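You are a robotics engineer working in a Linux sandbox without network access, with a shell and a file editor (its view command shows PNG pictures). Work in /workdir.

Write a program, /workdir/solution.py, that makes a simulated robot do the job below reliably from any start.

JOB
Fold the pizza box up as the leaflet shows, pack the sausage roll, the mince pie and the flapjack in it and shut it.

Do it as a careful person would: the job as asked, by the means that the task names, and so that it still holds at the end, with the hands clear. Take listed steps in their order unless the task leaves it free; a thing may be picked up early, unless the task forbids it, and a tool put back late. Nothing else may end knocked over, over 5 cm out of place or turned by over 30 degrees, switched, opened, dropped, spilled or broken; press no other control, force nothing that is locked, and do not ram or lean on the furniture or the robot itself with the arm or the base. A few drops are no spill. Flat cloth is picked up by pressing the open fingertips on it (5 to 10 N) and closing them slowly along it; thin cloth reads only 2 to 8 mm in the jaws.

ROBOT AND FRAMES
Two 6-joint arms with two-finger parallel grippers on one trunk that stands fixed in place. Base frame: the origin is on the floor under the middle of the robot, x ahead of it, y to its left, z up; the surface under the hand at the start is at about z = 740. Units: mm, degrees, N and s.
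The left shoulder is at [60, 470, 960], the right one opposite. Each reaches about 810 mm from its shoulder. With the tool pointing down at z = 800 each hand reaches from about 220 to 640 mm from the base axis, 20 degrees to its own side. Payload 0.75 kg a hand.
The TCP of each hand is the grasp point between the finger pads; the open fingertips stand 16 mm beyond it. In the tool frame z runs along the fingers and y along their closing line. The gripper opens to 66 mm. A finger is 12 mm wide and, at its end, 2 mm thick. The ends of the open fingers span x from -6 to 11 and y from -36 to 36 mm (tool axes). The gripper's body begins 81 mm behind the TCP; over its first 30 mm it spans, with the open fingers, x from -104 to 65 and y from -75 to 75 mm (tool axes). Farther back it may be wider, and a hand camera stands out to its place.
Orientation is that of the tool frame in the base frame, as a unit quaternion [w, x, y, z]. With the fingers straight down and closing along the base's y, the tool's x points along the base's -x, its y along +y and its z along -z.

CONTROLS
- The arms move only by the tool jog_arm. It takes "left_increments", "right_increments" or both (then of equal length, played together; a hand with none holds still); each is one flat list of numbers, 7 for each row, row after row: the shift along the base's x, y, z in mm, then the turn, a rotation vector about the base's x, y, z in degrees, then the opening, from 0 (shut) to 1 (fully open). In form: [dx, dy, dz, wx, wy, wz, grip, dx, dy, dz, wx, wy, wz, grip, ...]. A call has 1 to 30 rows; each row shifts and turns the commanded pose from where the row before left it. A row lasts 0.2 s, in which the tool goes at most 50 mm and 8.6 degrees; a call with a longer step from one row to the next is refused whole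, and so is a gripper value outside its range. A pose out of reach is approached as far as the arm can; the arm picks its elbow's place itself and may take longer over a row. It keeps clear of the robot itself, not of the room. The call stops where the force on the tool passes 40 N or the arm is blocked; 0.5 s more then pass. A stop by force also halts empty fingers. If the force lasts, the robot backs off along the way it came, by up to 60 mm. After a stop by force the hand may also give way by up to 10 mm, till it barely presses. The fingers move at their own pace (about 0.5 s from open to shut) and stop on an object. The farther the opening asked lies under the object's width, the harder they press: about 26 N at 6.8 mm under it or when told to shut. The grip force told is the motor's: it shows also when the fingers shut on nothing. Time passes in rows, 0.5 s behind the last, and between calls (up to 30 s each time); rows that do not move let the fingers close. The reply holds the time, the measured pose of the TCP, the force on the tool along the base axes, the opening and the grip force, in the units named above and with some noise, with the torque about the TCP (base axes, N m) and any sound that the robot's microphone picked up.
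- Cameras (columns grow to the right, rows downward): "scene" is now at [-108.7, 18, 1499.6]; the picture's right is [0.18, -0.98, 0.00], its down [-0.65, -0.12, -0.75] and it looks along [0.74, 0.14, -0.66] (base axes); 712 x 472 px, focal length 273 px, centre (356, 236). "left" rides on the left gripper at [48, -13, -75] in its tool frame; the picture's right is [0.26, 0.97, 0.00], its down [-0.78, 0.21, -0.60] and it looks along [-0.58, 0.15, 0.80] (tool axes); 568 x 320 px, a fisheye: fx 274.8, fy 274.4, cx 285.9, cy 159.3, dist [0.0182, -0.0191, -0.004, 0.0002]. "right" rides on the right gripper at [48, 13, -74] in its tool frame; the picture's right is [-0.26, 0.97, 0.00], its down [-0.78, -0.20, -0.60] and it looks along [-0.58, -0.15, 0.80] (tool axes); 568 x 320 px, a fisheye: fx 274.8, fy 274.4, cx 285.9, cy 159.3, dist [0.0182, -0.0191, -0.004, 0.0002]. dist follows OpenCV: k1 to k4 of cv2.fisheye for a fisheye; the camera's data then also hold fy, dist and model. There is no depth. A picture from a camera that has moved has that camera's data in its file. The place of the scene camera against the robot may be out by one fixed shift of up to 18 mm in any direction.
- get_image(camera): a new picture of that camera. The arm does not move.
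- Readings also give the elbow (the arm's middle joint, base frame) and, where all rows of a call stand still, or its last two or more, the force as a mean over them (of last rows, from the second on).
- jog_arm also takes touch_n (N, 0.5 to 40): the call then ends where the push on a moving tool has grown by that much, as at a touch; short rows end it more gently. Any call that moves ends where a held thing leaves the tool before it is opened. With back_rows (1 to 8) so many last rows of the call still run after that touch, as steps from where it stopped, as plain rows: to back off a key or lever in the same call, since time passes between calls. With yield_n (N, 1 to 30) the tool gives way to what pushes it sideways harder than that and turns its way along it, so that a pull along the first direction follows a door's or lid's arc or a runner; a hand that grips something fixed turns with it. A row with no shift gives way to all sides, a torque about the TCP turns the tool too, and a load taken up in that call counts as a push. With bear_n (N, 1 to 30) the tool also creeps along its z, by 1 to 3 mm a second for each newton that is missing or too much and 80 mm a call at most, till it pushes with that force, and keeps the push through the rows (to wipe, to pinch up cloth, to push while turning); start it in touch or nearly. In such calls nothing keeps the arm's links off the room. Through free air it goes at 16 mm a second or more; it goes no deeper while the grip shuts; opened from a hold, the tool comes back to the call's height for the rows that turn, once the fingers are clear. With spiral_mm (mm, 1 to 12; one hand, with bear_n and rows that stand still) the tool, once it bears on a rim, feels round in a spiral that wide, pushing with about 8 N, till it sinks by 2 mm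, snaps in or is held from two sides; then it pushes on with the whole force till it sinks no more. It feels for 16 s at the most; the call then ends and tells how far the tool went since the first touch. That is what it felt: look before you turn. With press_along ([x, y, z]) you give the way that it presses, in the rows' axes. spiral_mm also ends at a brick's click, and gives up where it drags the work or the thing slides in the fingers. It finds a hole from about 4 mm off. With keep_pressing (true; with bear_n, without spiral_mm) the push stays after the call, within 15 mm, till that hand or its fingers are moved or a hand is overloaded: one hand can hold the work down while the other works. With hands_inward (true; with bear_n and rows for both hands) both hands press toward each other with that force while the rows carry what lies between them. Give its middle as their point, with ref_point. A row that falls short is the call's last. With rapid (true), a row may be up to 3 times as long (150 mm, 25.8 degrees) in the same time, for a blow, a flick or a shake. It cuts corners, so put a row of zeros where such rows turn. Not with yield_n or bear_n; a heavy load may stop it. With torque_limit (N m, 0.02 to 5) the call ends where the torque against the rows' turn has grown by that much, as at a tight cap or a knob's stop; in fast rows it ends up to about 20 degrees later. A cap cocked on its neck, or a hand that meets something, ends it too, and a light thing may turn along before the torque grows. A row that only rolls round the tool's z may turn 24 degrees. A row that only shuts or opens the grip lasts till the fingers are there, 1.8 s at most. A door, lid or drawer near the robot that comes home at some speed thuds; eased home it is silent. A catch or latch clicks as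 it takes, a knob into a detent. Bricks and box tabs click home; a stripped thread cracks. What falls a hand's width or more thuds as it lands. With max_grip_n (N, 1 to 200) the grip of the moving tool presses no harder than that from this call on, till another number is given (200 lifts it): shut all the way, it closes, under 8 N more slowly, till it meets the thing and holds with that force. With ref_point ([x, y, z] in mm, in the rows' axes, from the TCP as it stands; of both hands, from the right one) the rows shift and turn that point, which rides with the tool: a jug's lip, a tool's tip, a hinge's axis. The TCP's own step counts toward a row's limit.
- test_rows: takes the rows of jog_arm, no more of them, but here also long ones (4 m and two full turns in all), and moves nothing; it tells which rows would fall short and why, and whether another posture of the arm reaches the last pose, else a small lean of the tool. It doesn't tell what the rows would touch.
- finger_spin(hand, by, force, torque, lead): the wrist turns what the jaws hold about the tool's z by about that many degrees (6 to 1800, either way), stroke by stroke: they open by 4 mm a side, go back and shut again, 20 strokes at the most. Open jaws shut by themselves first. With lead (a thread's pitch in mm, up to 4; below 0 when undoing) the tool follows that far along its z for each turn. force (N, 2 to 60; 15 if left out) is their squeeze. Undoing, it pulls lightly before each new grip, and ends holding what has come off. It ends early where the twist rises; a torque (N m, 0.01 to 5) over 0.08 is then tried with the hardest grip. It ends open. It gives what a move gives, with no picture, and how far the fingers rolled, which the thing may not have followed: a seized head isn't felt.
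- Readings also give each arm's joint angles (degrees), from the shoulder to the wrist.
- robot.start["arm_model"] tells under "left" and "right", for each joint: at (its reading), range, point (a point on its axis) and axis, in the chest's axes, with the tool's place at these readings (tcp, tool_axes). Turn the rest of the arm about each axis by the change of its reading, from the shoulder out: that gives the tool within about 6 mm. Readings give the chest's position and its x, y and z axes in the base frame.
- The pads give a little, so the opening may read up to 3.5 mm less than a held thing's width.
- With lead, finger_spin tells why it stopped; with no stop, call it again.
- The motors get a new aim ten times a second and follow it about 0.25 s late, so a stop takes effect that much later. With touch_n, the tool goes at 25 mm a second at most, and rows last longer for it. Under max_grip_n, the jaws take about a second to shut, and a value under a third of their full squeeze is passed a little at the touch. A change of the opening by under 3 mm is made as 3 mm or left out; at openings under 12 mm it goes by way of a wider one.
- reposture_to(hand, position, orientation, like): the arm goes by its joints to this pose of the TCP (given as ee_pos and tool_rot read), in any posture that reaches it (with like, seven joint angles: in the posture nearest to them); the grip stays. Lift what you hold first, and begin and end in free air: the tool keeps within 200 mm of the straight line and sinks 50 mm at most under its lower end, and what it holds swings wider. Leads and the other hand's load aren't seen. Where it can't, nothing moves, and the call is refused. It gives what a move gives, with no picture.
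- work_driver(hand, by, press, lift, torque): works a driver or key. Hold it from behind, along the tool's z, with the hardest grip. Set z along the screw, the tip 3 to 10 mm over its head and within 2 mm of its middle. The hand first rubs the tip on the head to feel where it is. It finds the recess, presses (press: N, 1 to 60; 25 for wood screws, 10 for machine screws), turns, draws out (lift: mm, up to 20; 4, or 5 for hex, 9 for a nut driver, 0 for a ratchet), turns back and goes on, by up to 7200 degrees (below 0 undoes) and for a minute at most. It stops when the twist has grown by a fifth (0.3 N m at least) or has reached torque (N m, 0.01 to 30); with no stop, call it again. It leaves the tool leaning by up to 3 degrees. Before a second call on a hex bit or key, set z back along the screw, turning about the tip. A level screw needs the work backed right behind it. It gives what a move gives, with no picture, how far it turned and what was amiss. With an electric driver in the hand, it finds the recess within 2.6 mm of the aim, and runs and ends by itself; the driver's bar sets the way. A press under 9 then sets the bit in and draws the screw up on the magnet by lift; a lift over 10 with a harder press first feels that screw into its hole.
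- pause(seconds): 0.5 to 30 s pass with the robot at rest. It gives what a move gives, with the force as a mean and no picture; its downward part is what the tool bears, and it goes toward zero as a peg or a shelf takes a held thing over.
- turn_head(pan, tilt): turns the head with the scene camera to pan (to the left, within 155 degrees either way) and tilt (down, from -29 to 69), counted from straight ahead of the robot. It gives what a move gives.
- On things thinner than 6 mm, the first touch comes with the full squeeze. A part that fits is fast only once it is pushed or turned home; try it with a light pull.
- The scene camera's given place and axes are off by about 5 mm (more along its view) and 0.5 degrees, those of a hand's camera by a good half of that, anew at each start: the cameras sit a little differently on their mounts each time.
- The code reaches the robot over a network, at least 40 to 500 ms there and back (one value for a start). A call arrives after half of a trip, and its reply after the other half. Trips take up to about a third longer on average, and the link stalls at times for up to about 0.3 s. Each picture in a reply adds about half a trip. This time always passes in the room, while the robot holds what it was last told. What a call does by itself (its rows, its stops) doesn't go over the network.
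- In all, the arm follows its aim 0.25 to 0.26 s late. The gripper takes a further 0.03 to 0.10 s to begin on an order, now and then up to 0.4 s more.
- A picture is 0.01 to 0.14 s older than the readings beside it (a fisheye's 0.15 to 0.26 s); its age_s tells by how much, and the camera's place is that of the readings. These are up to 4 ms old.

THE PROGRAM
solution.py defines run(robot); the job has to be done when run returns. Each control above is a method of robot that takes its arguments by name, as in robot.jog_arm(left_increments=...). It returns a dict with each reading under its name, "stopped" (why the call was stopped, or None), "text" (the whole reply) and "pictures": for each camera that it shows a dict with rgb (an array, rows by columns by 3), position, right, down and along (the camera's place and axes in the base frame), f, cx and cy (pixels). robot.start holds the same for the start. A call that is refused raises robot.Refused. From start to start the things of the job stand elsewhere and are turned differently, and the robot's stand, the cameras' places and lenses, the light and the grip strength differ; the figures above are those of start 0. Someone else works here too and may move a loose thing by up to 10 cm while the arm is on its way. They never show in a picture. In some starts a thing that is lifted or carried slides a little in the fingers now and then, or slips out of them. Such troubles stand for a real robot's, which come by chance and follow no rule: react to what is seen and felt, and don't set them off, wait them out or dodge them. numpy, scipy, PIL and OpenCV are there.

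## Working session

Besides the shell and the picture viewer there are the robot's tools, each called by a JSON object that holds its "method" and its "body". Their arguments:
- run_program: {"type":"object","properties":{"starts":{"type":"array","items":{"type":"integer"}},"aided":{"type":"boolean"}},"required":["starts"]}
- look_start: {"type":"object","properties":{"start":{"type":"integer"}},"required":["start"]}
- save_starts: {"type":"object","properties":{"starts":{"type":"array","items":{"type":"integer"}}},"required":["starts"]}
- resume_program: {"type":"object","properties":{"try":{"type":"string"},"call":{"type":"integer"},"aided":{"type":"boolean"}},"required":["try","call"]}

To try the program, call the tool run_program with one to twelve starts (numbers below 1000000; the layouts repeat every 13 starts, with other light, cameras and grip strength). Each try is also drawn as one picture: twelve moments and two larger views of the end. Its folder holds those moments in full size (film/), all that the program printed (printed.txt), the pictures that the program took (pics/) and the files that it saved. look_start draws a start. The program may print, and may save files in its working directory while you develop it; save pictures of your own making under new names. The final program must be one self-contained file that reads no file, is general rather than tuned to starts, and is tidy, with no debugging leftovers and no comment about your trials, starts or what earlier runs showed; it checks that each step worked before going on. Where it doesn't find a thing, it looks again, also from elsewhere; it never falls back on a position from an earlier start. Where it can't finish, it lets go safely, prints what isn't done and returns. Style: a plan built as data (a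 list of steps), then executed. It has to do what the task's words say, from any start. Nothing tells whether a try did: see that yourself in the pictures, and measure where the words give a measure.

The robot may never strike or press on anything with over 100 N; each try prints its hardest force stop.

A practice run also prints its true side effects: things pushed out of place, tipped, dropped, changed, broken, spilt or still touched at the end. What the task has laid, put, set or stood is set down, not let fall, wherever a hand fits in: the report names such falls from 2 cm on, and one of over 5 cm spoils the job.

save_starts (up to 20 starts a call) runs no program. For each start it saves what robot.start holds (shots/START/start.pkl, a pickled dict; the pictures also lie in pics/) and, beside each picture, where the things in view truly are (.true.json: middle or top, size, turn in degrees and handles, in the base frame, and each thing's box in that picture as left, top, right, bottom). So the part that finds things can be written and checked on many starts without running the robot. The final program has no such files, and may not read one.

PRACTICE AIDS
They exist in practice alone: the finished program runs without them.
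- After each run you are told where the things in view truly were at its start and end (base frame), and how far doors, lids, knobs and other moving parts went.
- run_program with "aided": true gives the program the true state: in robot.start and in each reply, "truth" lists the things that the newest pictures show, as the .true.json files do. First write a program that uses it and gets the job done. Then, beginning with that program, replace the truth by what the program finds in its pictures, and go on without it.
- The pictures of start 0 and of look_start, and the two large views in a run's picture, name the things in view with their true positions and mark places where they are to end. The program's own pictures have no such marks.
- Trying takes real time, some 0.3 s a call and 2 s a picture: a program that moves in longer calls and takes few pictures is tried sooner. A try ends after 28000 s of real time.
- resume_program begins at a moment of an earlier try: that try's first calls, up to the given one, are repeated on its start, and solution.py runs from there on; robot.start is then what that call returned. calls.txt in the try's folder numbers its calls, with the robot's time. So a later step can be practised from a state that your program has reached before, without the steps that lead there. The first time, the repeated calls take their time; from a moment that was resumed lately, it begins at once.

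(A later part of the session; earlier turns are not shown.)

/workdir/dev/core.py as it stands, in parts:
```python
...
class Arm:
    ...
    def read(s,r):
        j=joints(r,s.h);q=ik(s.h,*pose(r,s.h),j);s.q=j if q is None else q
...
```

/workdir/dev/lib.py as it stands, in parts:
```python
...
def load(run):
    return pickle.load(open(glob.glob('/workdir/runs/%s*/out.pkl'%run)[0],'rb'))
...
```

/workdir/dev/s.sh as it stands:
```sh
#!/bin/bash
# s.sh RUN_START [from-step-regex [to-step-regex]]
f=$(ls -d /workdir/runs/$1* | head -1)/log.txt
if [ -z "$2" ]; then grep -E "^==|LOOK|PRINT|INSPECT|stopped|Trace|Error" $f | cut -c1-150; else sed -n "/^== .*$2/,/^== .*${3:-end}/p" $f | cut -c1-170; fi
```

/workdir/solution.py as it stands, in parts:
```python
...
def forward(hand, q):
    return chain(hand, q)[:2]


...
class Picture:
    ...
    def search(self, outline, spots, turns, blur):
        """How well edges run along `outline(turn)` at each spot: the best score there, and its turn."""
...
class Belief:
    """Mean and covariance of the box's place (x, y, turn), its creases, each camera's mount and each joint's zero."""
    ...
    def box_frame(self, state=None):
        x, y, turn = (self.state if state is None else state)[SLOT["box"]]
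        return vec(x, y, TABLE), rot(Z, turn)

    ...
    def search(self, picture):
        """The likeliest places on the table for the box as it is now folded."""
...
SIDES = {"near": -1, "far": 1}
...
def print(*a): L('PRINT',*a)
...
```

```bash
cd /workdir && dev/s.sh 064_start1 "fold the near side" "crease the wall" | grep -E "^==|LOOK|held|PRINT"; dev/s.sh 064_start1 "crease the wall" "near back ear"
```

```text
== #72 fold the near side t=99.6
#79 held ns=149 nfe=-38 nbe=-38
#80 held nfe=-42 nbe=-42
#89 LOOK look<look ok 81%/81%/969 [408. -58.  -0.] d [-4.9 -3.8 -0.4] ns=85/~90
== #89 start the far side's crease t=190.0
#106 LOOK look<bring ok 82%/82%/939 [380. -55.  -0.] d [-5.7 -2.6 -0.5] 
#123 LOOK look<look ok 82%/81%/958 [381. -55.  -0.] d [-5.6 -3.4 -0.5] fs=11/~12
== #123 fold the far side t=247.6
#130 held fs=146 ffe=-28 fbe=-28
#131 held 
#140 LOOK look<look ok 80%/76%/1095 [381. -59.  -2.] d [-5.2 -3.1 -0.4] fs=90/~87
== #140 fold the near front ear in t=338.8
#147 held nfe=156
#157 LOOK look<look ok 79%/73%/1148 [382. -58.  -2.] d [-5.5 -3.3 -0.6] ns=86/~90 nfe=89/93
== #157 fold the far front ear in t=401.8
#164 held 
#174 LOOK look<look ok 80%/75%/1196 [383. -57.  -2.] d [-5.8 -2.7 -0.7] fs=90/~88 ffe=74/76
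== #174 start the front wall's crease t=465.6
#191 LOOK look<look ok 80%/74%/1191 [384. -59.  -2.] d [-4.7 -2.6 -0.3] fr=7/5
== #191 fold the front wall up t=496.5
#205 LOOK look<look ok 77%/72%/1254 [386. -59.  -2.] d [-5.3 -2.8 -0.5] fr=45/44
== #205 crease the wall top t=523.6
== #205 crease the wall top t=523.6
#208 land<press_bas r (-0,-28,8) e(-0,2,2) F(-5,-7,24) w20.0  
#211 roll_leve<crease_in l (-1,78,45) e(-1,-2,-2) F(-3,3,7) w47.1  fr=90 to=72 in=12 fs=86 ffe=97
#212 crease_in<counted l (0,186,53) e(0,-0,2) F(7,-6,-5) w49.9  fr=49 to=34 in=2 ffe=88
#222 LOOK look<look ok 80%/73%/1304 [386. -58.  -2.] d [-4.9 -3.4 -0.5] fr=48/49 to=29/34 in=9/2
== #222 roll the inner wall over the ears and lock it t=553.9
#225 land<press_bas r (-1,-29,8) e(-1,1,2) F(-4,-5,24) w20.0  
#228 roll_leve<lock_fron l (-5,82,44) e(-5,-1,-3) F(-5,5,6) w47.1  fr=86 to=79 in=9
#229 lock_fron<counted l (-1,77,13) e(-1,-0,1) F(-7,9,11) w24.8  fr=90 to=98 in=59 fs=90 ffe=90
#230 lock_fron<counted l (-1,85,14) e(-1,1,3) F(0,-2,-2) w8.5  to=73 in=108 nfe=90
  #231 heard: click, click
#231 lock_fron<counted l (-2,85,6) e(-2,-0,-1) F(-2,2,22) w8.5  to=81 in=100
#232 lock_fron<counted l (4,85,111) e(4,0,1) F(-0,-1,-5) w44.4  
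#241 LOOK look<look ok 77%/69%/1242 [388. -57.  -2.] d [-5.1 -2.6 -0.5] fr=89/89 to=92/81 in=100/98 ns=85/~90 nfe=93/90 fs=92/89 ffe=95/90
== #241 fold the near back ear in t=592.0
```

```bash
cd /workdir && for r in runs/064_start* runs/065_start*; do echo $r; sed -n '/^== .*fold the near side/,/^== .*fold the near front/p' $r/log.txt | grep -E "^#[0-9]+ (play<fold_side r|fold_side<counted r|held)|LOOK.*[nf]s=" | awk '/held/{if(p)print p;p="";if($3)print "   "$0;next} /LOOK/{print "   "substr($0,index($0,"]")+1);p="";next} {p=$0}' | cut -c1-130; done 2>&1 | head -130
```

```text
runs/064_start1
#78 play<fold_side r (-23,-45,32) e(1,-0,5) F(-10,-9,20) w66.0 b(3,-2,1,0) ns=142 nfe=-14 nbe=-14
   #79 held ns=149 nfe=-38 nbe=-38
   #80 held nfe=-42 nbe=-42
    d [-4.9 -3.8 -0.4] ns=85/~90
    d [-5.6 -3.4 -0.5] fs=11/~12
#129 play<fold_side r (29,-44,33) e(4,1,6) F(5,0,14) w65.8 b(-1,-4,-2,0) fs=137 ffe=-4 fbe=-4
   #130 held fs=146 ffe=-28 fbe=-28
    d [-5.2 -3.1 -0.4] fs=90/~87
runs/064_start10
#80 play<fold_side r (-23,-45,31) e(1,0,4) F(-8,-6,15) w65.8 b(5,-3,2,0) ns=139 nfe=-8 nbe=-8
   #81 held ns=143 nfe=-20 nbe=-20
    d [ 6.5 -0.1 -0.5] ns=82/~86
    d [ 6.6 -0.6 -0. ] fs=12/~13
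#131 play<fold_side r (29,-45,35) e(5,0,8) F(10,4,7) w65.5 b(0,-3,-1,0) fs=136 ffe=-3 fbe=-3
   #132 held ffe=-6 fbe=-6
    d [ 5.9 -0.4 -0.3] fs=84/~82
runs/064_start11
#80 play<fold_side r (-25,-45,29) e(-1,0,2) F(-11,-9,17) w65.9 b(5,-3,2,0) ns=137 nfe=-4 nbe=-4
   #81 held ns=142 nfe=-18 nbe=-18
    d [ 2.5  0.8 -0.3] ns=81/~85
    d [ 2.6  0.8 -0.3] fs=12/~12
#131 play<fold_side r (29,-45,36) e(5,0,9) F(11,5,7) w65.9 b(-1,-4,-2,0) fs=136 ffe=-3 fbe=-3
   #132 held ffe=-6 fbe=-6
    d [ 2.4  1.1 -0.3] fs=83/~82
runs/064_start3
#97 play<fold_side r (-22,-46,31) e(2,-1,4) F(-12,-12,20) w65.9 b(4,-2,3,0) ns=142 nfe=-12 nbe=-12
   #98 held ns=148 nfe=-34 nbe=-34
   #99 held nfe=-37 nbe=-37
    d [ 0.1  2.1 -0. ] ns=84/~89
    d [ 0.3  2.3 -0. ] fs=11/~13
#148 play<fold_side r (28,-45,36) e(3,0,9) F(10,3,6) w65.9 b(-1,-3,-2,0) fs=136 ffe=-3 fbe=-3
   #149 held ffe=-6 fbe=-6
    d [-0.7  2.2 -0.1] fs=84/~82
runs/064_start5
#126 play<fold_side r (-25,-47,32) e(-1,-2,5) F(-15,-16,25) w66.0 b(4,-3,2,0) ns=144 nfe=-17 nbe=-17
   #127 held ns=158 nfe=-69 nbe=-69
    d [ 6.8 -1.5 -0.4] ns=90/~94 nfe=-18/-39
    d [ 6.  -2.  -0.1] nfe=-14/-39 fs=12/~13
#177 play<fold_side r (29,-45,36) e(5,0,9) F(9,3,8) w66.0 b(-1,-3,-1,0) fs=135
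   #178 held ffe=-4 fbe=-4
    d [ 6.6 -1.7  0.1] nfe=-17/-39 fs=83/~81
runs/064_start7
#80 play<fold_side r (-23,-45,31) e(1,0,4) F(-12,-9,19) w65.9 b(5,-3,3,0) ns=140 nfe=-10 nbe=-10
   #81 held ns=146 nfe=-28 nbe=-28
    d [ 1.3 -3.1 -0.5] ns=83/~88
    d [ 2.1 -2.  -0.5] fs=11/~12
#131 play<fold_side r (28,-44,35) e(4,1,7) F(10,2,7) w65.9 b(-2,-3,-2,0) fs=136
   #132 held ffe=-3 fbe=-3
    d [ 1.9 -3.2 -0.6] fs=83/~81
runs/064_start8
#80 play<fold_side r (-24,-46,32) e(0,-1,5) F(-11,-10,21) w65.8 b(4,-3,2,0) ns=142 nfe=-13 nbe=-13
   #81 held ns=151 nfe=-47 nbe=-47
   #82 held nfe=-52 nbe=-52
    d [-6.6 -0.8 -0.2] ns=88/~91
    d [-6.1 -0.9 -0.7] fs=12/~12
#131 play<fold_side r (28,-45,35) e(4,0,8) F(9,3,6) w66.1 b(-1,-4,-2,0) fs=135
   #132 held ffe=-3 fbe=-3
    d [-6.4 -0.8 -0.6] fs=82/~81
runs/064_start9
#97 play<fold_side r (-24,-47,32) e(-0,-2,5) F(-11,-10,23) w65.7 b(3,-3,2,0) ns=142 nfe=-12 nbe=-12
   #98 held ns=151 nfe=-48 nbe=-48
   #99 held nfe=-54 nbe=-54
    d [11.5  2.2  0.2] ns=89/~92
    d [10.5  2.1  0.3] fs=13/~12
#148 play<fold_side r (30,-44,36) e(6,1,9) F(3,-1,19) w65.4 b(-1,-3,-1,0) fs=139 ffe=-7 fbe=-7
   #149 held fs=148 ffe=-33 fbe=-33
   #150 held fs=158 ffe=-69 fbe=-69
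    d [10.7  2.2  0.2] fs=93/~94 ffe=-4/-38 fbe=-2/-38
runs/065_start0
#102 fold_side<counted r (-24,-46,33) e(-1,-0,1) F(-4,1,-2) w65.9 b(5,-2,3,0) 
   #103 held ns=134 nfe=-1 nbe=-1
    d [-8.3  0.8 -0.1] ns=73/~78 nfe=-1/-1 nbe=-0/-1
#120 fold_side<counted r (-25,-48,32) e(-0,-0,0) F(1,5,-1) w65.9  nfe=-32 nbe=-32
   #121 held ns=141 nfe=-18 nbe=-18
    d [-7.8  0.6 -0.1] ns=80/~84 nfe=-13/-14 nbe=-15/-14
    d [-8.   0.7 -0.1] fs=12/~12
#172 fold_side<counted r (30,-45,38) e(2,-0,2) F(1,-1,-2) w65.9 b(-2,-3,-2,0) fs=130
   #173 held fs=122
    d [-8.   0.7 -0. ] fs=73/~73 ffe=-3/-1 fbe=-2/-1
#190 fold_side<counted r (29,-41,40) e(0,-0,3) F(1,-2,-1) w65.9  fs=134 ffe=-1 fbe=-1
   #191 held fs=129
    d [-7.8  0.2  0.2] fs=79/~78 ffe=-3/-1 fbe=-3/-1
runs/065_start12
#151 fold_side<counted r (-26,-68,29) e(0,-0,0) F(3,3,-0) w66.0 b(5,-1,3,0) 
   #152 held ns=126
   #153 held ns=123
    d [-10.7  -4.1  -0.7] ns=71/~76 nfe=-0/-0 nbe=1/-0
#186 fold_side<counted r (-24,-69,31) e(1,-0,-0) F(-3,-0,3) w66.0  nfe=-24 nbe=-24
   #187 held ns=141 nfe=-16 nbe=-16
    d [-10.3  -3.2  -0.6] ns=80/~84 nfe=-9/-9 nbe=-8/-9
    d [-11.   -4.4  -0.6] fs=10/~11
#221 fold_side<counted r (29,-47,37) e(-0,-1,2) F(1,-0,-2) w66.0 b(-4,-3,-2,0) 
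   #222 held fs=123
    d [-10.9  -3.5  -0.5] fs=75/~75 ffe=-2/-1 fbe=-1/-1
runs/065_start2
#133 fold_side<counted r (-24,-46,30) e(-0,0,0) F(-0,5,-1) w65.9 b(2,-3,2,0) nfe=-10 nbe=-10
   #134 held ns=134 nfe=-1 nbe=-1
    d [-5.9 -1.1  0. ] ns=74/~80 nfe=-1/-1 nbe=1/-1
    d [-5.5 -0.5  0.1] fs=11/~11
#185 fold_side<counted r (23,-44,34) e(-0,-1,0) F(12,6,-4) w65.9 b(-5,-6,-4,0) 
    d [-6.3 -0.4 -0.1] fs=81/~80 ffe=-2/-1 fbe=-2/-1
runs/065_start25
#136 fold_side<counted r (-24,-70,32) e(-1,-0,1) F(-5,-1,-1) w65.9 b(4,-1,2,0) 
   #137 held ns=136 nfe=-5 nbe=-5
    d [-8.  -3.1 -0.3] ns=75/~79 nfe=-3/-4 nbe=-1/-4
    d [-8.2 -2.5 -0.5] fs=9/~10
#171 fold_side<counted r (28,-46,37) e(1,-1,2) F(1,1,-3) w65.9 b(-2,-3,-2,0) fs=130
   #172 held fs=120
    d [-9.  -2.7 -0.3] fs=73/~72 ffe=-1/-0 fbe=0/-0
#189 fold_side<counted r (29,-41,39) e(0,-0,4) F(-0,-1,-1) w65.9  fs=133
   #190 held fs=126
    d [-8.8 -3.1 -0.4] fs=78/~77 ffe=-2/-1 fbe=-1/-1
runs/065_start4
#66 fold_side<counted r (-22,-46,33) e(-0,-0,0) F(-4,1,-2) w66.0 b(4,-2,2,0) nfe=-11 nbe=-11
   #67 held ns=135 nfe=-2 nbe=-2
    d [-10.2   1.5  -0.2] ns=75/~79 nfe=-1/-1 nbe=-1/-1
    d [-10.    2.1  -0.6] fs=12/~12
#118 fold_side<counted r (29,-46,39) e(0,-1,2) F(1,-1,-2) w66.0 b(-2,-4,-3,0) fs=133
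   #119 held fs=125
    d [-9.9  1.8 -0.3] fs=74/~74 ffe=-3/-1 fbe=-2/-1
runs/065_start5
#100 fold_side<counted r (-23,-47,33) e(-0,-0,1) F(-4,0,-2) w66.0 b(5,-3,2,0) 
   #101 held ns=136 nfe=-5 nbe=-5
    d [ 6.9 -2.7 -0.2] ns=75/~79 nfe=-4/-4 nbe=-1/-4
    d [ 6.5 -1.7  0.1] fs=12/~12
#152 fold_side<counted r (27,-45,35) e(-0,-0,1) F(5,0,-2) w66.0 b(-2,-3,-1,0) 
   #153 held fs=125
    d [ 7.3 -2.  -0.2] fs=77/~76 ffe=-2/-1 fbe=-2/-1
runs/065_start6
```

```bash
cd /workdir && cat dev/lib.py | head -40; cat > dev/sides.py <<'E'
import glob,pickle,re,sys
src=open('/workdir/solution.py').read().split('# ======== dev only')[0];exec(src)
for r in sorted(glob.glob('/workdir/runs/06[4-9]_*')):
    o=pickle.load(open(r+'/out.pkl','rb'));log=open(r+'/log.txt').read()
    for side,s in SIDES.items():
        m=re.search(r'== #\d+ fold the %s side.*?\n(.*?)\n== #(\d+)'%side,log,re.S)
        if not m: continue
        held=[int(x) for x in re.findall(r'^#(\d+) held',m[1],re.M)]
        for n in held:
            if n+1 in held: continue
            pre=[l for l in o['looks'] if l['n']<n and l['ok']][-1];post=[l for l in o['looks'] if l['n']>n][0]
            later=[l['truth'][side+' side'] for l in o['looks'] if l['n']>n and side+' side' in l['truth']]
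            tr=re.search(r'#%d LOOK.*%ss=(\d+)/~?(\d+)'%(post['n'],side[0]),m[1])
            b=Belief();b.state=pre['post'][0];org,ax=b.box_frame()
            out=[]
            for k in (n-2 if n-1 in held else n-1,n):
                mv=[x for x in o['moves'] if x['n']==k][0]['right']
                p,R=forward('right',mv['q']+b['right'][6:]);tip=ax.T@(p+16*R[:,2]-org);R=ax.T@R
                f=tip+np.sign(R[0,1]*s)*33*R[:,1];d=(81.4-f[0]*s,f[2]-1.5)
                b2=Belief();b2.state=post['post'][0];o2,a2=b2.box_frame();f2=a2.T@(org+ax@f-o2);d2=(81.4-f2[0]*s,f2[2]-1.5)
                out.append('d %.1f %.1f a=%.0f a2=%.0f'%(*d,180-np.degrees(np.arctan2(d[1],d[0])),180-np.degrees(np.arctan2(d2[1],d2[0]))))
            print(r[-11:],side,' | '.join(out),'set',tr and tr.groups(),'held %.0f'%(int(tr[2])/0.6) if tr else '')
E
python dev/sides.py | sort -k2,2 -s
```

```text
import sys,pickle,glob,time
sys.path.insert(0,'/workdir/dev')
for _f in sorted(glob.glob('/workdir/src/[a-y]_*.py')): exec(compile(open(_f).read(),_f,'exec'))
import dv
np.set_printoptions(precision=2,suppress=True,linewidth=190)
def overlay(b,pic,state=None,scale=1):
    state=b.state if state is None else state
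    px,n,J=b.predict(pic,state);im=np.ascontiguousarray(pic.data['rgb']).copy()
    im=cv2.resize(im,None,fx=scale,fy=scale,interpolation=cv2.INTER_CUBIC)
    use=pic.sample(pic.clear,px[:,None])[:,0]>.99
    if use.any():
        off,st=pic.edges(px[use],n[use],3);h=(st*np.exp(-.5*(off/.9)**2)).sum(1)>.15
        for p,g in zip(px[use],h):
            x,y=np.round((p+.5)*scale-.5).astype(int);im[y:y+1,x:x+1]=(0,160,0) if g else (0,0,255)
            if scale>1: im[y:y+2,x:x+2]=(0,160,0) if g else (0,0,255)
    if pic.camera=='scene':
        u,v=(pic.project(b.box_frame(state)[0]+[0,-50,30])*scale).astype(int);H,W=320*scale//2,568*scale//2
        im=cv2.resize(np.pad(im,((H,H),(W,W),(0,0)))[v+H//2:v+H//2+H,u+W//2:u+W//2+W],(568*scale,320*scale),interpolation=cv2.INTER_NEAREST)
        return im
    return im[::-1,::-1]
def show(ims,cols=2,s=1):
    from PIL import Image
    ims=list(ims)
    while len(ims)%cols: ims.append(0*ims[0])
    m=Image.fromarray(np.vstack([np.hstack(ims[i:i+cols]) for i in range(0,len(ims),cols)]));m.resize((int(m.width*s),int(m.height*s)),Image.LANCZOS).save('/workdir/pics/m.png')

def load(run):
    return pickle.load(open(glob.glob('/workdir/runs/%s*/out.pkl'%run)[0],'rb'))
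def mkpic(rec,card_only=True):
    return Picture(rec['cam'],dict(rec['data'],rgb=cv2.imdecode(rec['png'],1)),rec['reply'],card_only)
def relook(run,n):
    d=load(run);l=[l for l in d['looks'] if l['n']==n][-1];pics=[mkpic(r) for r in d['pics'] if r['n'] in l['pics']]
    b=Belief();b.state,b.covariance=l['pre'][0].copy(),l['pre'][1].copy();return b,pics,l
/064_start1 far d 21.2 22.3 a=134 a2=131 | d 23.5 18.9 a=141 a2=139 set ('90', '87') held 145
064_start10 far d 20.8 23.8 a=131 a2=129 | d 21.4 23.5 a=132 a2=130 set ('84', '82') held 137
064_start11 far d 20.8 24.9 a=130 a2=126 | d 21.8 24.6 a=132 a2=128 set ('83', '82') held 137
/064_start3 far d 22.2 24.8 a=132 a2=127 | d 22.5 24.3 a=133 a2=128 set ('84', '82') held 137
/064_start5 far d 21.1 24.7 a=131 a2=127 | d 22.0 24.4 a=132 a2=128 set ('83', '81') held 135
/064_start7 far d 22.1 23.3 a=134 a2=128 | d 22.7 23.1 a=134 a2=129 set ('83', '81') held 135
/064_start8 far d 21.5 24.0 a=132 a2=128 | d 22.0 23.5 a=133 a2=129 set ('82', '81') held 135
/064_start9 far d 19.9 24.8 a=129 a2=126 | d 24.8 17.2 a=145 a2=143 set ('93', '94') held 157
/065_start0 far d 20.1 26.3 a=127 a2=122 | d 17.9 30.4 a=120 a2=115 set ('73', '73') held 122
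/065_start0 far d 21.3 28.6 a=127 a2=127 | d 20.3 32.5 a=122 a2=122 set ('79', '78') held 130
065_start12 far d 21.3 25.6 a=130 a2=120 | d 18.3 29.8 a=121 a2=111 set ('75', '75') held 125
/065_start2 far d 26.6 22.7 a=140 a2=128 | d 29.0 26.3 a=138 a2=127 set ('81', '80') held 133
065_start25 far d 21.4 25.4 a=130 a2=121 | d 18.9 29.4 a=123 a2=113 set ('73', '72') held 120
065_start25 far d 21.2 27.6 a=128 a2=125 | d 19.0 30.1 a=122 a2=119 set ('78', '77') held 128
/065_start4 far d 20.6 27.3 a=127 a2=120 | d 17.8 32.2 a=119 a2=112 set ('74', '74') held 123
/065_start5 far d 23.2 23.6 a=135 a2=129 | d 20.2 28.7 a=125 a2=120 set ('77', '76') held 127
/065_start6 far d 25.7 22.5 a=139 a2=135 | d 24.8 27.3 a=132 a2=129 set ('80', '78') held 130
/065_start9 far d 21.0 27.9 a=127 a2=125 | d 19.0 31.5 a=121 a2=119 set ('75', '75') held 125
/064_start1 near d 26.8 19.9 a=143 a2=138 | d 29.8 17.1 a=150 a2=146 set ('85', '90') held 150
064_start10 near d 27.2 19.0 a=145 a2=136 | d 29.7 17.3 a=150 a2=142 set ('82', '86') held 143
064_start11 near d 24.9 17.6 a=145 a2=134 | d 27.8 16.1 a=150 a2=141 set ('81', '85') held 142
/064_start3 near d 27.6 19.7 a=145 a2=136 | d 30.4 16.8 a=151 a2=144 set ('84', '89') held 148
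/064_start5 near d 24.9 20.1 a=141 a2=131 | d 29.8 14.8 a=154 a2=147 set ('90', '94') held 157
/064_start7 near d 26.9 19.3 a=144 a2=133 | d 30.1 17.1 a=150 a2=141 set ('83', '88') held 147
/064_start8 near d 26.2 20.7 a=142 a2=134 | d 30.0 16.5 a=151 a2=145 set ('88', '91') held 152
/064_start9 near d 25.7 20.7 a=141 a2=133 | d 29.8 16.5 a=151 a2=145 set ('89', '92') held 153
/065_start0 near d 25.8 21.7 a=140 a2=130 | d 28.7 26.9 a=137 a2=128 set ('73', '78') held 130
/065_start0 near d 24.5 20.2 a=141 a2=139 | d 23.5 23.4 a=135 a2=134 set ('80', '84') held 140
065_start12 near d 24.0 17.0 a=145 a2=131 | d 22.4 18.9 a=140 a2=124 set ('71', '76') held 127
065_start12 near d 26.2 18.9 a=144 a2=141 | d 28.0 21.6 a=142 a2=139 set ('80', '84') held 140
/065_start2 near d 26.2 18.6 a=145 a2=138 | d 26.2 21.0 a=141 a2=135 set ('74', '80') held 133
065_start25 near d 26.3 20.5 a=142 a2=131 | d 29.2 23.2 a=142 a2=131 set ('75', '79') held 132
/065_start4 near d 27.5 21.0 a=143 a2=136 | d 30.2 25.5 a=140 a2=133 set ('75', '79') held 132
/065_start5 near d 27.0 21.6 a=141 a2=130 | d 29.6 25.6 a=139 a2=129 set ('75', '79') held 132
/065_start6 near d 26.8 18.3 a=146 a2=138 | d 29.1 22.5 a=142 a2=135 set ('75', '80') held 133
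/065_start9 near d 26.7 21.7 a=141 a2=134 | d 29.7 26.7 a=138 a2=132 set ('75', '80') held 133
```

```bash
cd /workdir && dev/s.sh 065_start25 "fold the near front" | head -24; dev/s.sh 065_start12 "fold the near front" | grep -E "LOOK|PRINT|REFUSED" | head -12;  dev/s.sh 065_start25 "find the board" "fold the near side"; dev/s.sh 065_start4 "crease the wall" "near back ear"
```

```text
== #200 fold the near front ear in t=484.1
#203 land<drag_blan l (-0,64,8) e(-0,-1,3) F(-2,7,17) w19.9  
#206 land<drag_blan r (1,-255,5) e(1,-0,-0) F(2,1,16) w19.7  
#207 drag_blan<bring l (5,195,9) e(0,0,4) F(1,-8,6) w20.2 b(-25,99,-4,0) ffe=3
#207 drag_blan<bring r (-40,-118,5) e(-4,6,0) F(3,-1,3) w20.4 b(-25,99,-4,0) 
#217 LOOK look<bring ok 81%/80%/1084 [366. -82.   4.] d [-8.9 -1.3 -0.3] 
#220 land<drag_blan l (-2,15,5) e(-2,-0,0) F(-1,1,17) w19.9  
#223 land<drag_blan r (-0,-256,5) e(-0,-1,-0) F(1,0,13) w19.9  
#224 drag_blan<bring l (4,45,6) e(-3,3,1) F(3,-13,8) w19.5 b(-4,24,-1,0) 
#224 drag_blan<bring r (-13,-226,5) e(-3,2,0) F(7,-2,3) w20.4 b(-4,24,-1,0) 
#225 lift<drag_blan ffe=1
#234 LOOK look<bring ok 81%/82%/1087 [361. -56.   3.] d [-7.8 -1.6 -0.3] 
#237 land<drag_blan l (-3,14,6) e(-3,-1,1) F(1,-2,15) w19.9  
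#240 land<drag_blan r (0,-255,5) e(0,0,-0) F(-1,-0,14) w19.9  
#241 drag_blan<bring l (1,13,6) e(-10,-2,1) F(-16,14,20) w18.7 b(3,-1,-1,0) ffe=4
#241 drag_blan<bring r (-5,-255,5) e(-4,-0,-0) F(10,-1,4) w20.8 b(3,-1,-1,0) 
#242 lift<drag_blan ffe=2
#251 LOOK look<bring ok 82%/82%/1083 [363. -56.   2.] d [-7.8 -1.5 -0.4] 
#254 land<press_bas r (-1,-43,9) e(-1,2,3) F(-7,-7,25) w19.7  
  #257 left hand out of reach, approached as far as the arm can: row 6 (row 6: the arm would meet the robot's body; short by 14.0 mm and 0.0 degrees)
#257 fold_ear<counted l (-89,119,27) e(-67,49,13) F(-3,7,4) w39.9  
PRINT fold the near front ear in: a pose is out of reach
#258 let_go l (-89,111,136) e(1,-8,6) F(0,1,-6) w59.4  
#259 let_go r (-6,-52,113) e(-6,-9,-17) F(0,0,-6) w40.1 b(-3,-2,0,0) 
#249 LOOK look<bring BAD 58%/50%/1069 [364. -60.   6.] d [-13.8  28.4  -0. ] nbe=-1/-9
#249 LOOK locate<look ok 84%/85%/522 [367. -91.   6.] d [-10.8  -3.   -0.3] 
#255 LOOK look<bring ok 81%/79%/1113 [368. -91.   5.] d [-10.1  -3.4  -0.4] 
#272 LOOK look<bring ok 81%/80%/1082 [363. -63.   4.] d [-9.4 -2.2 -0.8] 
#289 LOOK look<bring ok 81%/81%/1086 [363. -63.   4.] d [-9.4 -2.8 -0.5] 
#306 LOOK look<bring ok 82%/81%/1072 [362. -61.   3.] d [-10.   -2.   -0.7] 
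#323 LOOK look<bring ok 82%/81%/1081 [362. -61.   3.] d [-9.9 -2.9 -0.9] 
#340 LOOK look<bring ok 82%/81%/1089 [362. -61.   3.] d [-10.2  -2.7  -0.7] 
#357 LOOK look<bring ok 82%/81%/1089 [361. -61.   3.] d [-9.7 -2.6 -0.4] 
PRINT fold the near front ear in: a pose is out of reach
#373 LOOK look<look ok 81%/80%/1092 [358. -63.   3.] d [-9.3 -2.5 -0.6] ns=80/~84 nfe=-9/-9
#390 LOOK look<bring ok 81%/82%/1093 [359. -56.   2.] d [-9.2 -3.2 -0.5] 
== #43 find the board with the bakes t=51.6
== #47 prise the near side up t=58.0
#50 land<drag_blan l (-48,67,8) e(2,-3,3) F(1,0,17) w20.2  
#53 land<drag_blan r (46,-159,5) e(1,1,-0) F(1,2,9) w19.9  
#54 drag_blan<bring l (-85,40,8) e(-3,-6,3) F(11,-1,6) w20.4 b(-8,4,17,0) 
#54 drag_blan<bring r (95,-133,5) e(3,-1,-0) F(-5,-6,12) w19.7 b(-8,4,17,0) 
#64 LOOK look<bring ok 84%/83%/848 [ 391. -195.  -35.] d [-9.  -2.3 -0.4] 
#67 land<drag_blan l (-49,69,8) e(1,-1,3) F(-11,5,17) w19.9  
#70 land<drag_blan r (46,-161,5) e(1,-1,-0) F(-0,-2,13) w19.7  
#71 drag_blan<bring l (-87,44,7) e(-5,-6,2) F(9,-2,3) w19.7 b(-5,8,19,0) 
#71 drag_blan<bring r (95,-128,5) e(3,-0,-0) F(-9,-7,12) w20.2 b(-5,8,19,0) 
#81 LOOK look<bring ok 85%/84%/879 [ 386. -188.  -16.] d [-8.9 -1.8 -0.2] 
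#84 land<drag_blan l (1,64,8) e(1,-1,3) F(-6,6,16) w19.9  
#87 land<drag_blan r (1,-256,5) e(1,-1,0) F(3,-0,9) w19.9  
#88 drag_blan<bring l (-40,62,8) e(-9,-6,3) F(9,-8,4) w20.2 b(-3,5,15,0) 
#88 drag_blan<bring r (90,-234,5) e(2,-5,-0) F(-13,-6,15) w19.5 b(-3,5,15,0) 
#98 LOOK look<bring ok 85%/85%/912 [ 383. -184.   -1.] d [-8.5 -3.  -0. ] 
#101 land<drag_blan l (1,64,8) e(1,-1,3) F(-4,6,16) w19.9  
#104 land<drag_blan r (0,-255,5) e(0,-0,-0) F(1,-0,15) w19.9  
#105 drag_blan<bring l (-25,68,7) e(-9,-3,2) F(8,-9,7) w19.5 b(-1,5,9,0) 
#105 drag_blan<bring r (45,-245,5) e(1,-2,-0) F(-11,-2,13) w19.9 b(-1,5,9,0) 
#115 LOOK look<bring ok 85%/84%/928 [ 383. -179.    8.] d [-8.9 -2.8 -0.1] 
#117 land<prise_sid r (-99,-45,4) e(-0,0,0) F(-0,-2,21) w65.3  
#118 prise_sid<counted r (-99,-45,3) e(-0,0,-0) F(-1,-1,19) w65.3  
#119 prise_sid<counted r (-98,-45,3) e(-0,0,-1) F(-1,0,16) w65.3  
#120 prise_sid<counted r (-99,-45,3) e(-1,-0,-1) F(-4,-1,20) w65.9  
#121 prise_sid<counted r (-98,-46,3) e(-2,-1,-1) F(-7,-3,23) w61.3  
#122 prise_sid<counted r (-92,-46,17) e(-1,-1,-4) F(-5,-1,21) w48.1  ns=22
#123 prise_sid<counted r (-107,-44,64) e(1,1,1) F(6,4,-4) w65.9 b(7,2,0,0) ns=17
#129 LOOK look<look ok 83%/83%/989 [ 390. -177.    8.] d [-8.8 -3.4  0. ] ns=16/17
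== #129 fold the near side t=185.3
== #194 crease the wall top t=466.7
#197 land<press_bas r (-0,-28,8) e(-0,2,2) F(-5,-8,26) w20.1  
#200 roll_leve<crease_in l (-1,77,49) e(-1,-3,2) F(-3,4,9) w47.4  fr=95 to=56 in=13 fs=77 nfe=119 ffe=118
#201 crease_in<counted l (2,186,51) e(2,0,-0) F(7,-6,-5) w50.4  fr=50 to=26 in=2 fs=74 nfe=88 ffe=79
#211 LOOK look<look ok 80%/79%/1190 [379. -54.  -2.] d [-10.1   2.2  -0.3] fr=50/50 to=15/26 in=13/2
== #211 roll the inner wall over the ears and lock it t=493.8
#214 land<press_bas r (1,-28,8) e(1,2,2) F(-5,-6,25) w20.1  
#217 roll_leve<lock_fron l (-5,77,50) e(-5,-6,2) F(-7,7,10) w47.1  fr=92 to=56 in=15 fs=78 nfe=105 ffe=113
  #218 stopped in row 9 (left hand): the force on the tool passed its limit at 46 N (the readings are from after the stop); the commanded pose is now the measured one
#218 lock_fron<counted l (-1,68,50) e(-1,-9,38) F(6,-9,3) w32.7  to=49 in=48 ns=84 fs=85
PRINT roll the inner wall over the ears and lock it: stopped in row 9 (left hand): the force on the tool passed its limit at 46 N (the readings are from after the stop); 
#219 let_go l (0,66,142) e(1,-3,12) F(1,-1,-5) w52.5  fr=51 to=28 in=22 ns=79 fs=74 nfe=88 ffe=79
#220 let_go r (5,-25,136) e(4,4,6) F(-0,0,-5) w40.2  
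#228 LOOK look<look ok 79%/72%/1245 [381. -54.  -2.] d [-10.    2.3  -0.1] fr=50/51 to=13/28 in=40/22 ns=76/~79 nfe=87/88 fs=74/~74 ffe=77/79
#231 land<press_bas r (-1,-28,8) e(-1,2,2) F(-6,-7,24) w20.1  
#234 roll_leve<lock_fron l (-3,80,50) e(-3,-4,1) F(-4,5,8) w47.4  fr=90 to=39 in=38 nfe=96 ffe=106
#235 lock_fron<counted l (-3,76,10) e(-3,-1,-2) F(-7,8,7) w24.6  to=89 in=70 ns=89 fs=89 nfe=90 ffe=90
#236 lock_fron<counted l (-2,83,11) e(-2,-1,0) F(5,-9,0) w8.1  to=70 in=110
#237 lock_fron<counted l (-3,83,9) e(-3,-2,2) F(-5,3,25) w8.4  to=75 in=105
  #238 stopped in row 3 (left hand): the force on the tool passed its limit at 40 N (the readings are from after the stop); the commanded pose is now the measured one
#238 lock_fron<counted l (-4,86,5) e(-4,4,-6) F(-3,3,4) w18.3  
PRINT roll the inner wall over the ears and lock it: stopped in row 3 (left hand): the force on the tool passed its limit at 40 N (the readings are from after the stop); 
#239 let_go l (1,80,141) e(5,-6,11) F(0,-1,-5) w38.4  
#240 let_go r (5,-25,138) e(5,3,8) F(0,0,-6) w40.5  
#248 LOOK look<look ok 77%/69%/1313 [382. -54.  -2.] d [-10.2   0.7  -0.1] fr=87/90 to=95/75 in=94/104 ns=86/~88 nfe=96/90 fs=90/~88 ffe=83/90
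== #248 fold the near back ear in t=559.5
```

View /workdir/runs/065_start25/film.png

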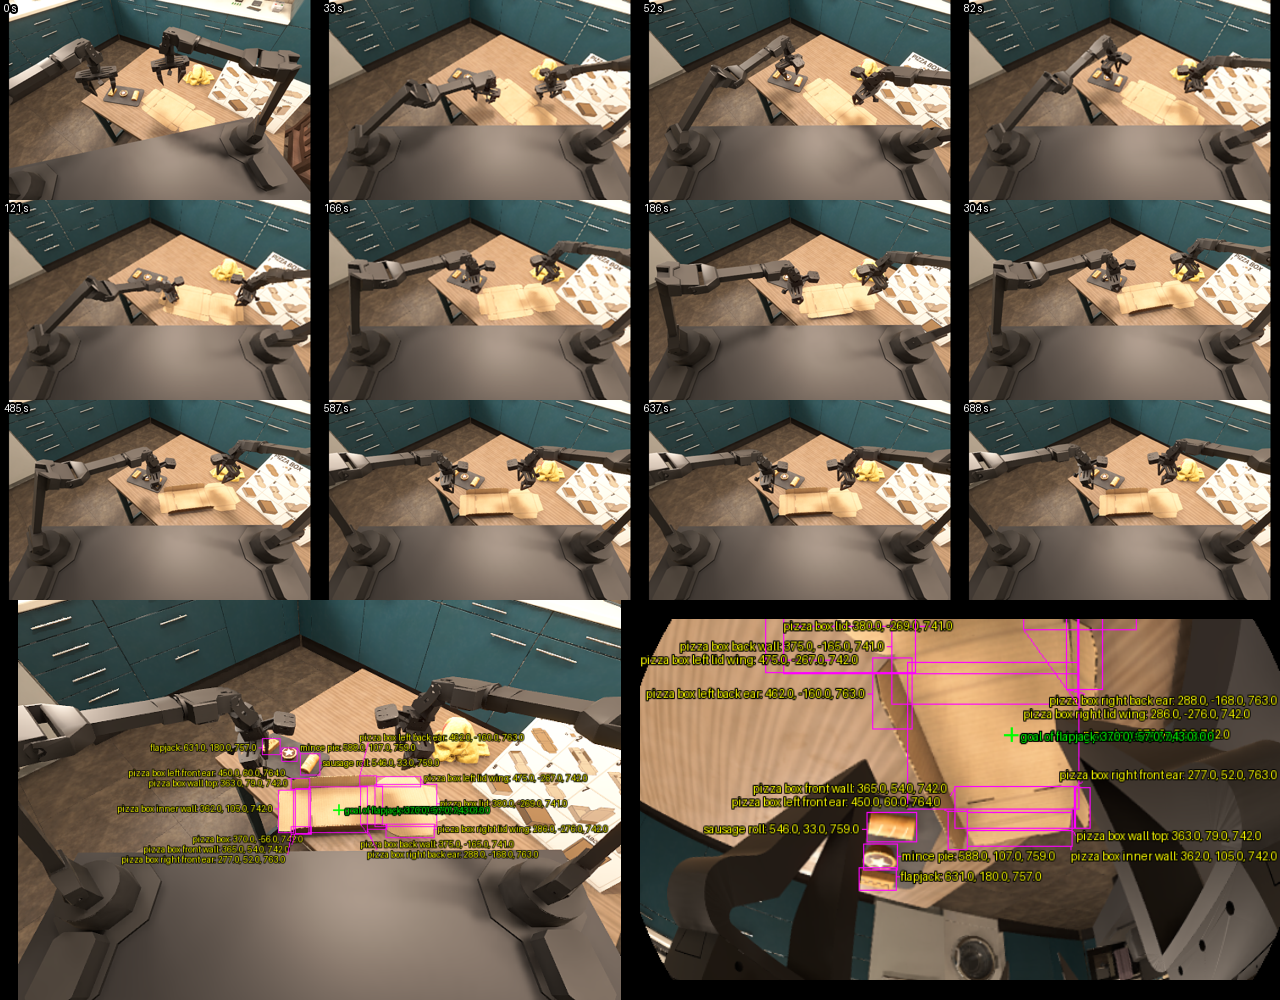

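```bash
cd /workdir && grep -H "heard" runs/06[45]_*/log.txt | cut -c1-110; cat dev/dry2.py; python - <<'E'
import pickle,numpy as np
np.set_printoptions(precision=1,suppress=True)
for s in (12,25,5,9,2,4,6,0):
    o=pickle.load(open(f'/workdir/runs/065_start{s}/out.pkl','rb'));d=pickle.loads(o['snaps'][max(o['snaps'])]);l=o['looks'][-1]
    print(s,d['extra']['board'],'box err',l['post'][0][:3]-l['box'][:3])
E
```

```text
runs/064_start1/log.txt:  #231 heard: click, click
runs/064_start10/log.txt:  #233 heard: click, click
runs/064_start11/log.txt:  #233 heard: click, click
runs/064_start3/log.txt:  #250 heard: click, click
runs/064_start7/log.txt:  #239 heard: click, click
runs/064_start8/log.txt:  #233 heard: click, click
runs/065_start0/log.txt:  #292 heard: click, click
exec(open('/workdir/dev/lib.py').read())
HULL=np.array([*product(np.linspace(-104,65,5),np.linspace(-75,75,5),(-81,-111)),*product((-8,12),(-38,38),(16,)),*product((-22,30),(-65,65),(-58,))])
class Fake:
    class Refused(Exception): pass
    def __init__(s):
        s.q={h:inverse(h,vec(350,-200*MIRROR[h],1000),tool(0)) for h in HANDS};s.p={h:forward(h,s.q[h]) for h in HANDS};s.w={h:66 for h in HANDS};s.t=0;s.start=s.rep();s.reset()
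    def reset(s): s.st={h:[999,999,0,0,0,999] for h in HANDS}
    def rep(s):
        r=dict(stopped=None,text='',heard='click, click',t=s.t)
        for h in HANDS:
            p,R=s.p[h];x,y,z,w=Rotation.from_matrix(R).as_quat();r.update({h+'_ee_pos':p,h+'_tool_rot':[w,x,y,z],h+'_joint angles':np.insert(s.q[h],2,0),h+'_width':max(s.w[h],s.minw),h+'_force':[0,0,20],h+'_ft_torque':[0,-.3,0]})
        return r
    minw=2
    def go(s,h,p,R,jump=False,like=None):
        q=inverse(h,p,R,s.q[h] if like is None else like)
        if q is None: print('   cmd unreachable',h,p);return
        st=s.st[h];m=np.minimum(q-LOWEST,HIGHEST-q)
        if m.min()<st[0]: st[0]=m.min();st[4]=m.argmin()+1
        st[1]=min(st[1],q[4]);st[3]=max(st[3],np.linalg.norm(p-199.75*R[:,2]-SHOULDER[h]))
        if not jump: st[2]=max(st[2],np.abs(q-s.q[h]).max())
        s.q[h]=q;s.p[h]=p,R;P=p+HULL@R.T;st[5]=min(st[5],np.maximum(P[:,0]-188,P[:,2]-833).min())
    def jog_arm(s,**k):
        for h in HANDS:
            rows=np.reshape(k.get(h+'_increments',[]),(-1,7));s.t+=len(rows)*.2
            for r in rows: s.go(h,s.p[h][0]+r[:3],from_rotvec(r[3:6])@s.p[h][1]);s.w[h]=r[6]*66
        return s.rep()
    def reposture_to(s,hand,position,orientation,like):
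        w,x,y,z=orientation;s.go(hand,vec(*position),Rotation.from_quat([x,y,z,w]).as_matrix(),True,np.delete(like,2));s.t+=2;return s.rep()
    def pause(s,seconds): s.t+=seconds;return s.rep()
    def turn_head(s,**k): return s.rep()
def look(s,views,bent=None):
    for h,to in views.items():
        to=s.within_reach(h,to)
        if s.reaches(h,to): s.travel(h,to)
        else: print('   view unreachable',h,to.tip)
    for n,v in (bent or {}).items(): s.belief.expect(n,v,1)
Belief.update=lambda *a:True;Rig.pictures=lambda s,v:look(s,v) or [];Rig.look=look;Rig.locate=lambda *a:True;Rig.picture=lambda *a:None
LAY={'0':((434,-53,-12),(487,295,-12)),'12':((407,-197,-52),(581,84,-24)),'8':((351,0,9),(357,294,-77)),'2':((429,-110,21),(495,308,-14)),'5':((440,51,8),(364,348,-83)),'7':((468,-74,7),(431,324,-20))}
BOX,BRD=LAY[sys.argv[1]]
def find_bake(rig,bake):
    p=vec(*BRD[:2],748,BRD[2]);p[:3]+=rot(Z,BRD[2])@Y*85*(BAKES.index(bake)-1);rig.travel('left',over(rig,bake,p,100));rig.robot.minw=bake.size[1]-3;return p
def inspect(rig,bake,place,*a): return place
_gf=grip_front
def grip_front(rig): rig.robot.minw=8;_gf(rig)
if __name__=='__main__':
    f=Fake();rig=Rig(f);rig.belief.expect('box',BOX,1);rig.board=vec(*BRD[:2],740,BRD[2])
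    if 'dry_setup' in globals(): dry_setup(rig)
    for i,step in enumerate(PLAN):
        f.reset()
        if step.act is find_board: continue
        try: bring(rig,step.spots);step.act(rig,*step.args);step.views and rig.look(step.views,{n:v[1] for n,v in step.bends.items()})
        except Trouble as e: print('   TROUBLE',e)
        print(i,step.name[:22].ljust(22),rig.belief['box'].round(),'c%.0f'%clearance(rig,rig.belief['box']),*['%s: lim %.0f(j%d) q5 %.0f st %.0f r %.0f dk %.0f'%(h[0],v[0],v[4],*v[1:4],v[5]) for h,v in f.st.items() if v[0]<999])
12 [571.5  79.1 739.7 155.4] box err [-9.5 -2.7 -0.8]
25 [572.5  80.9 739.8 155.9] box err [-8.5 -1.  -0.5]
5 [370.4 345.2 739.8  97.1] box err [ 7.4 -2.4 -0.1]
9 [431.9 260.2 739.8  91.8] box err [11.2  4.5  0.4]
2 [487.1 304.5 739.6 166.2] box err [-5.6  0.2 -0.3]
4 [320.4 294.7 739.7   8.6] box err [-11.7   0.4   0.1]
6 [416.9 298.1 739.7  63.8] box err [ 4.1  1.8 -0.2]
0 [477.4 294.5 739.7 168. ] box err [-7.6  2.5  0.6]
```

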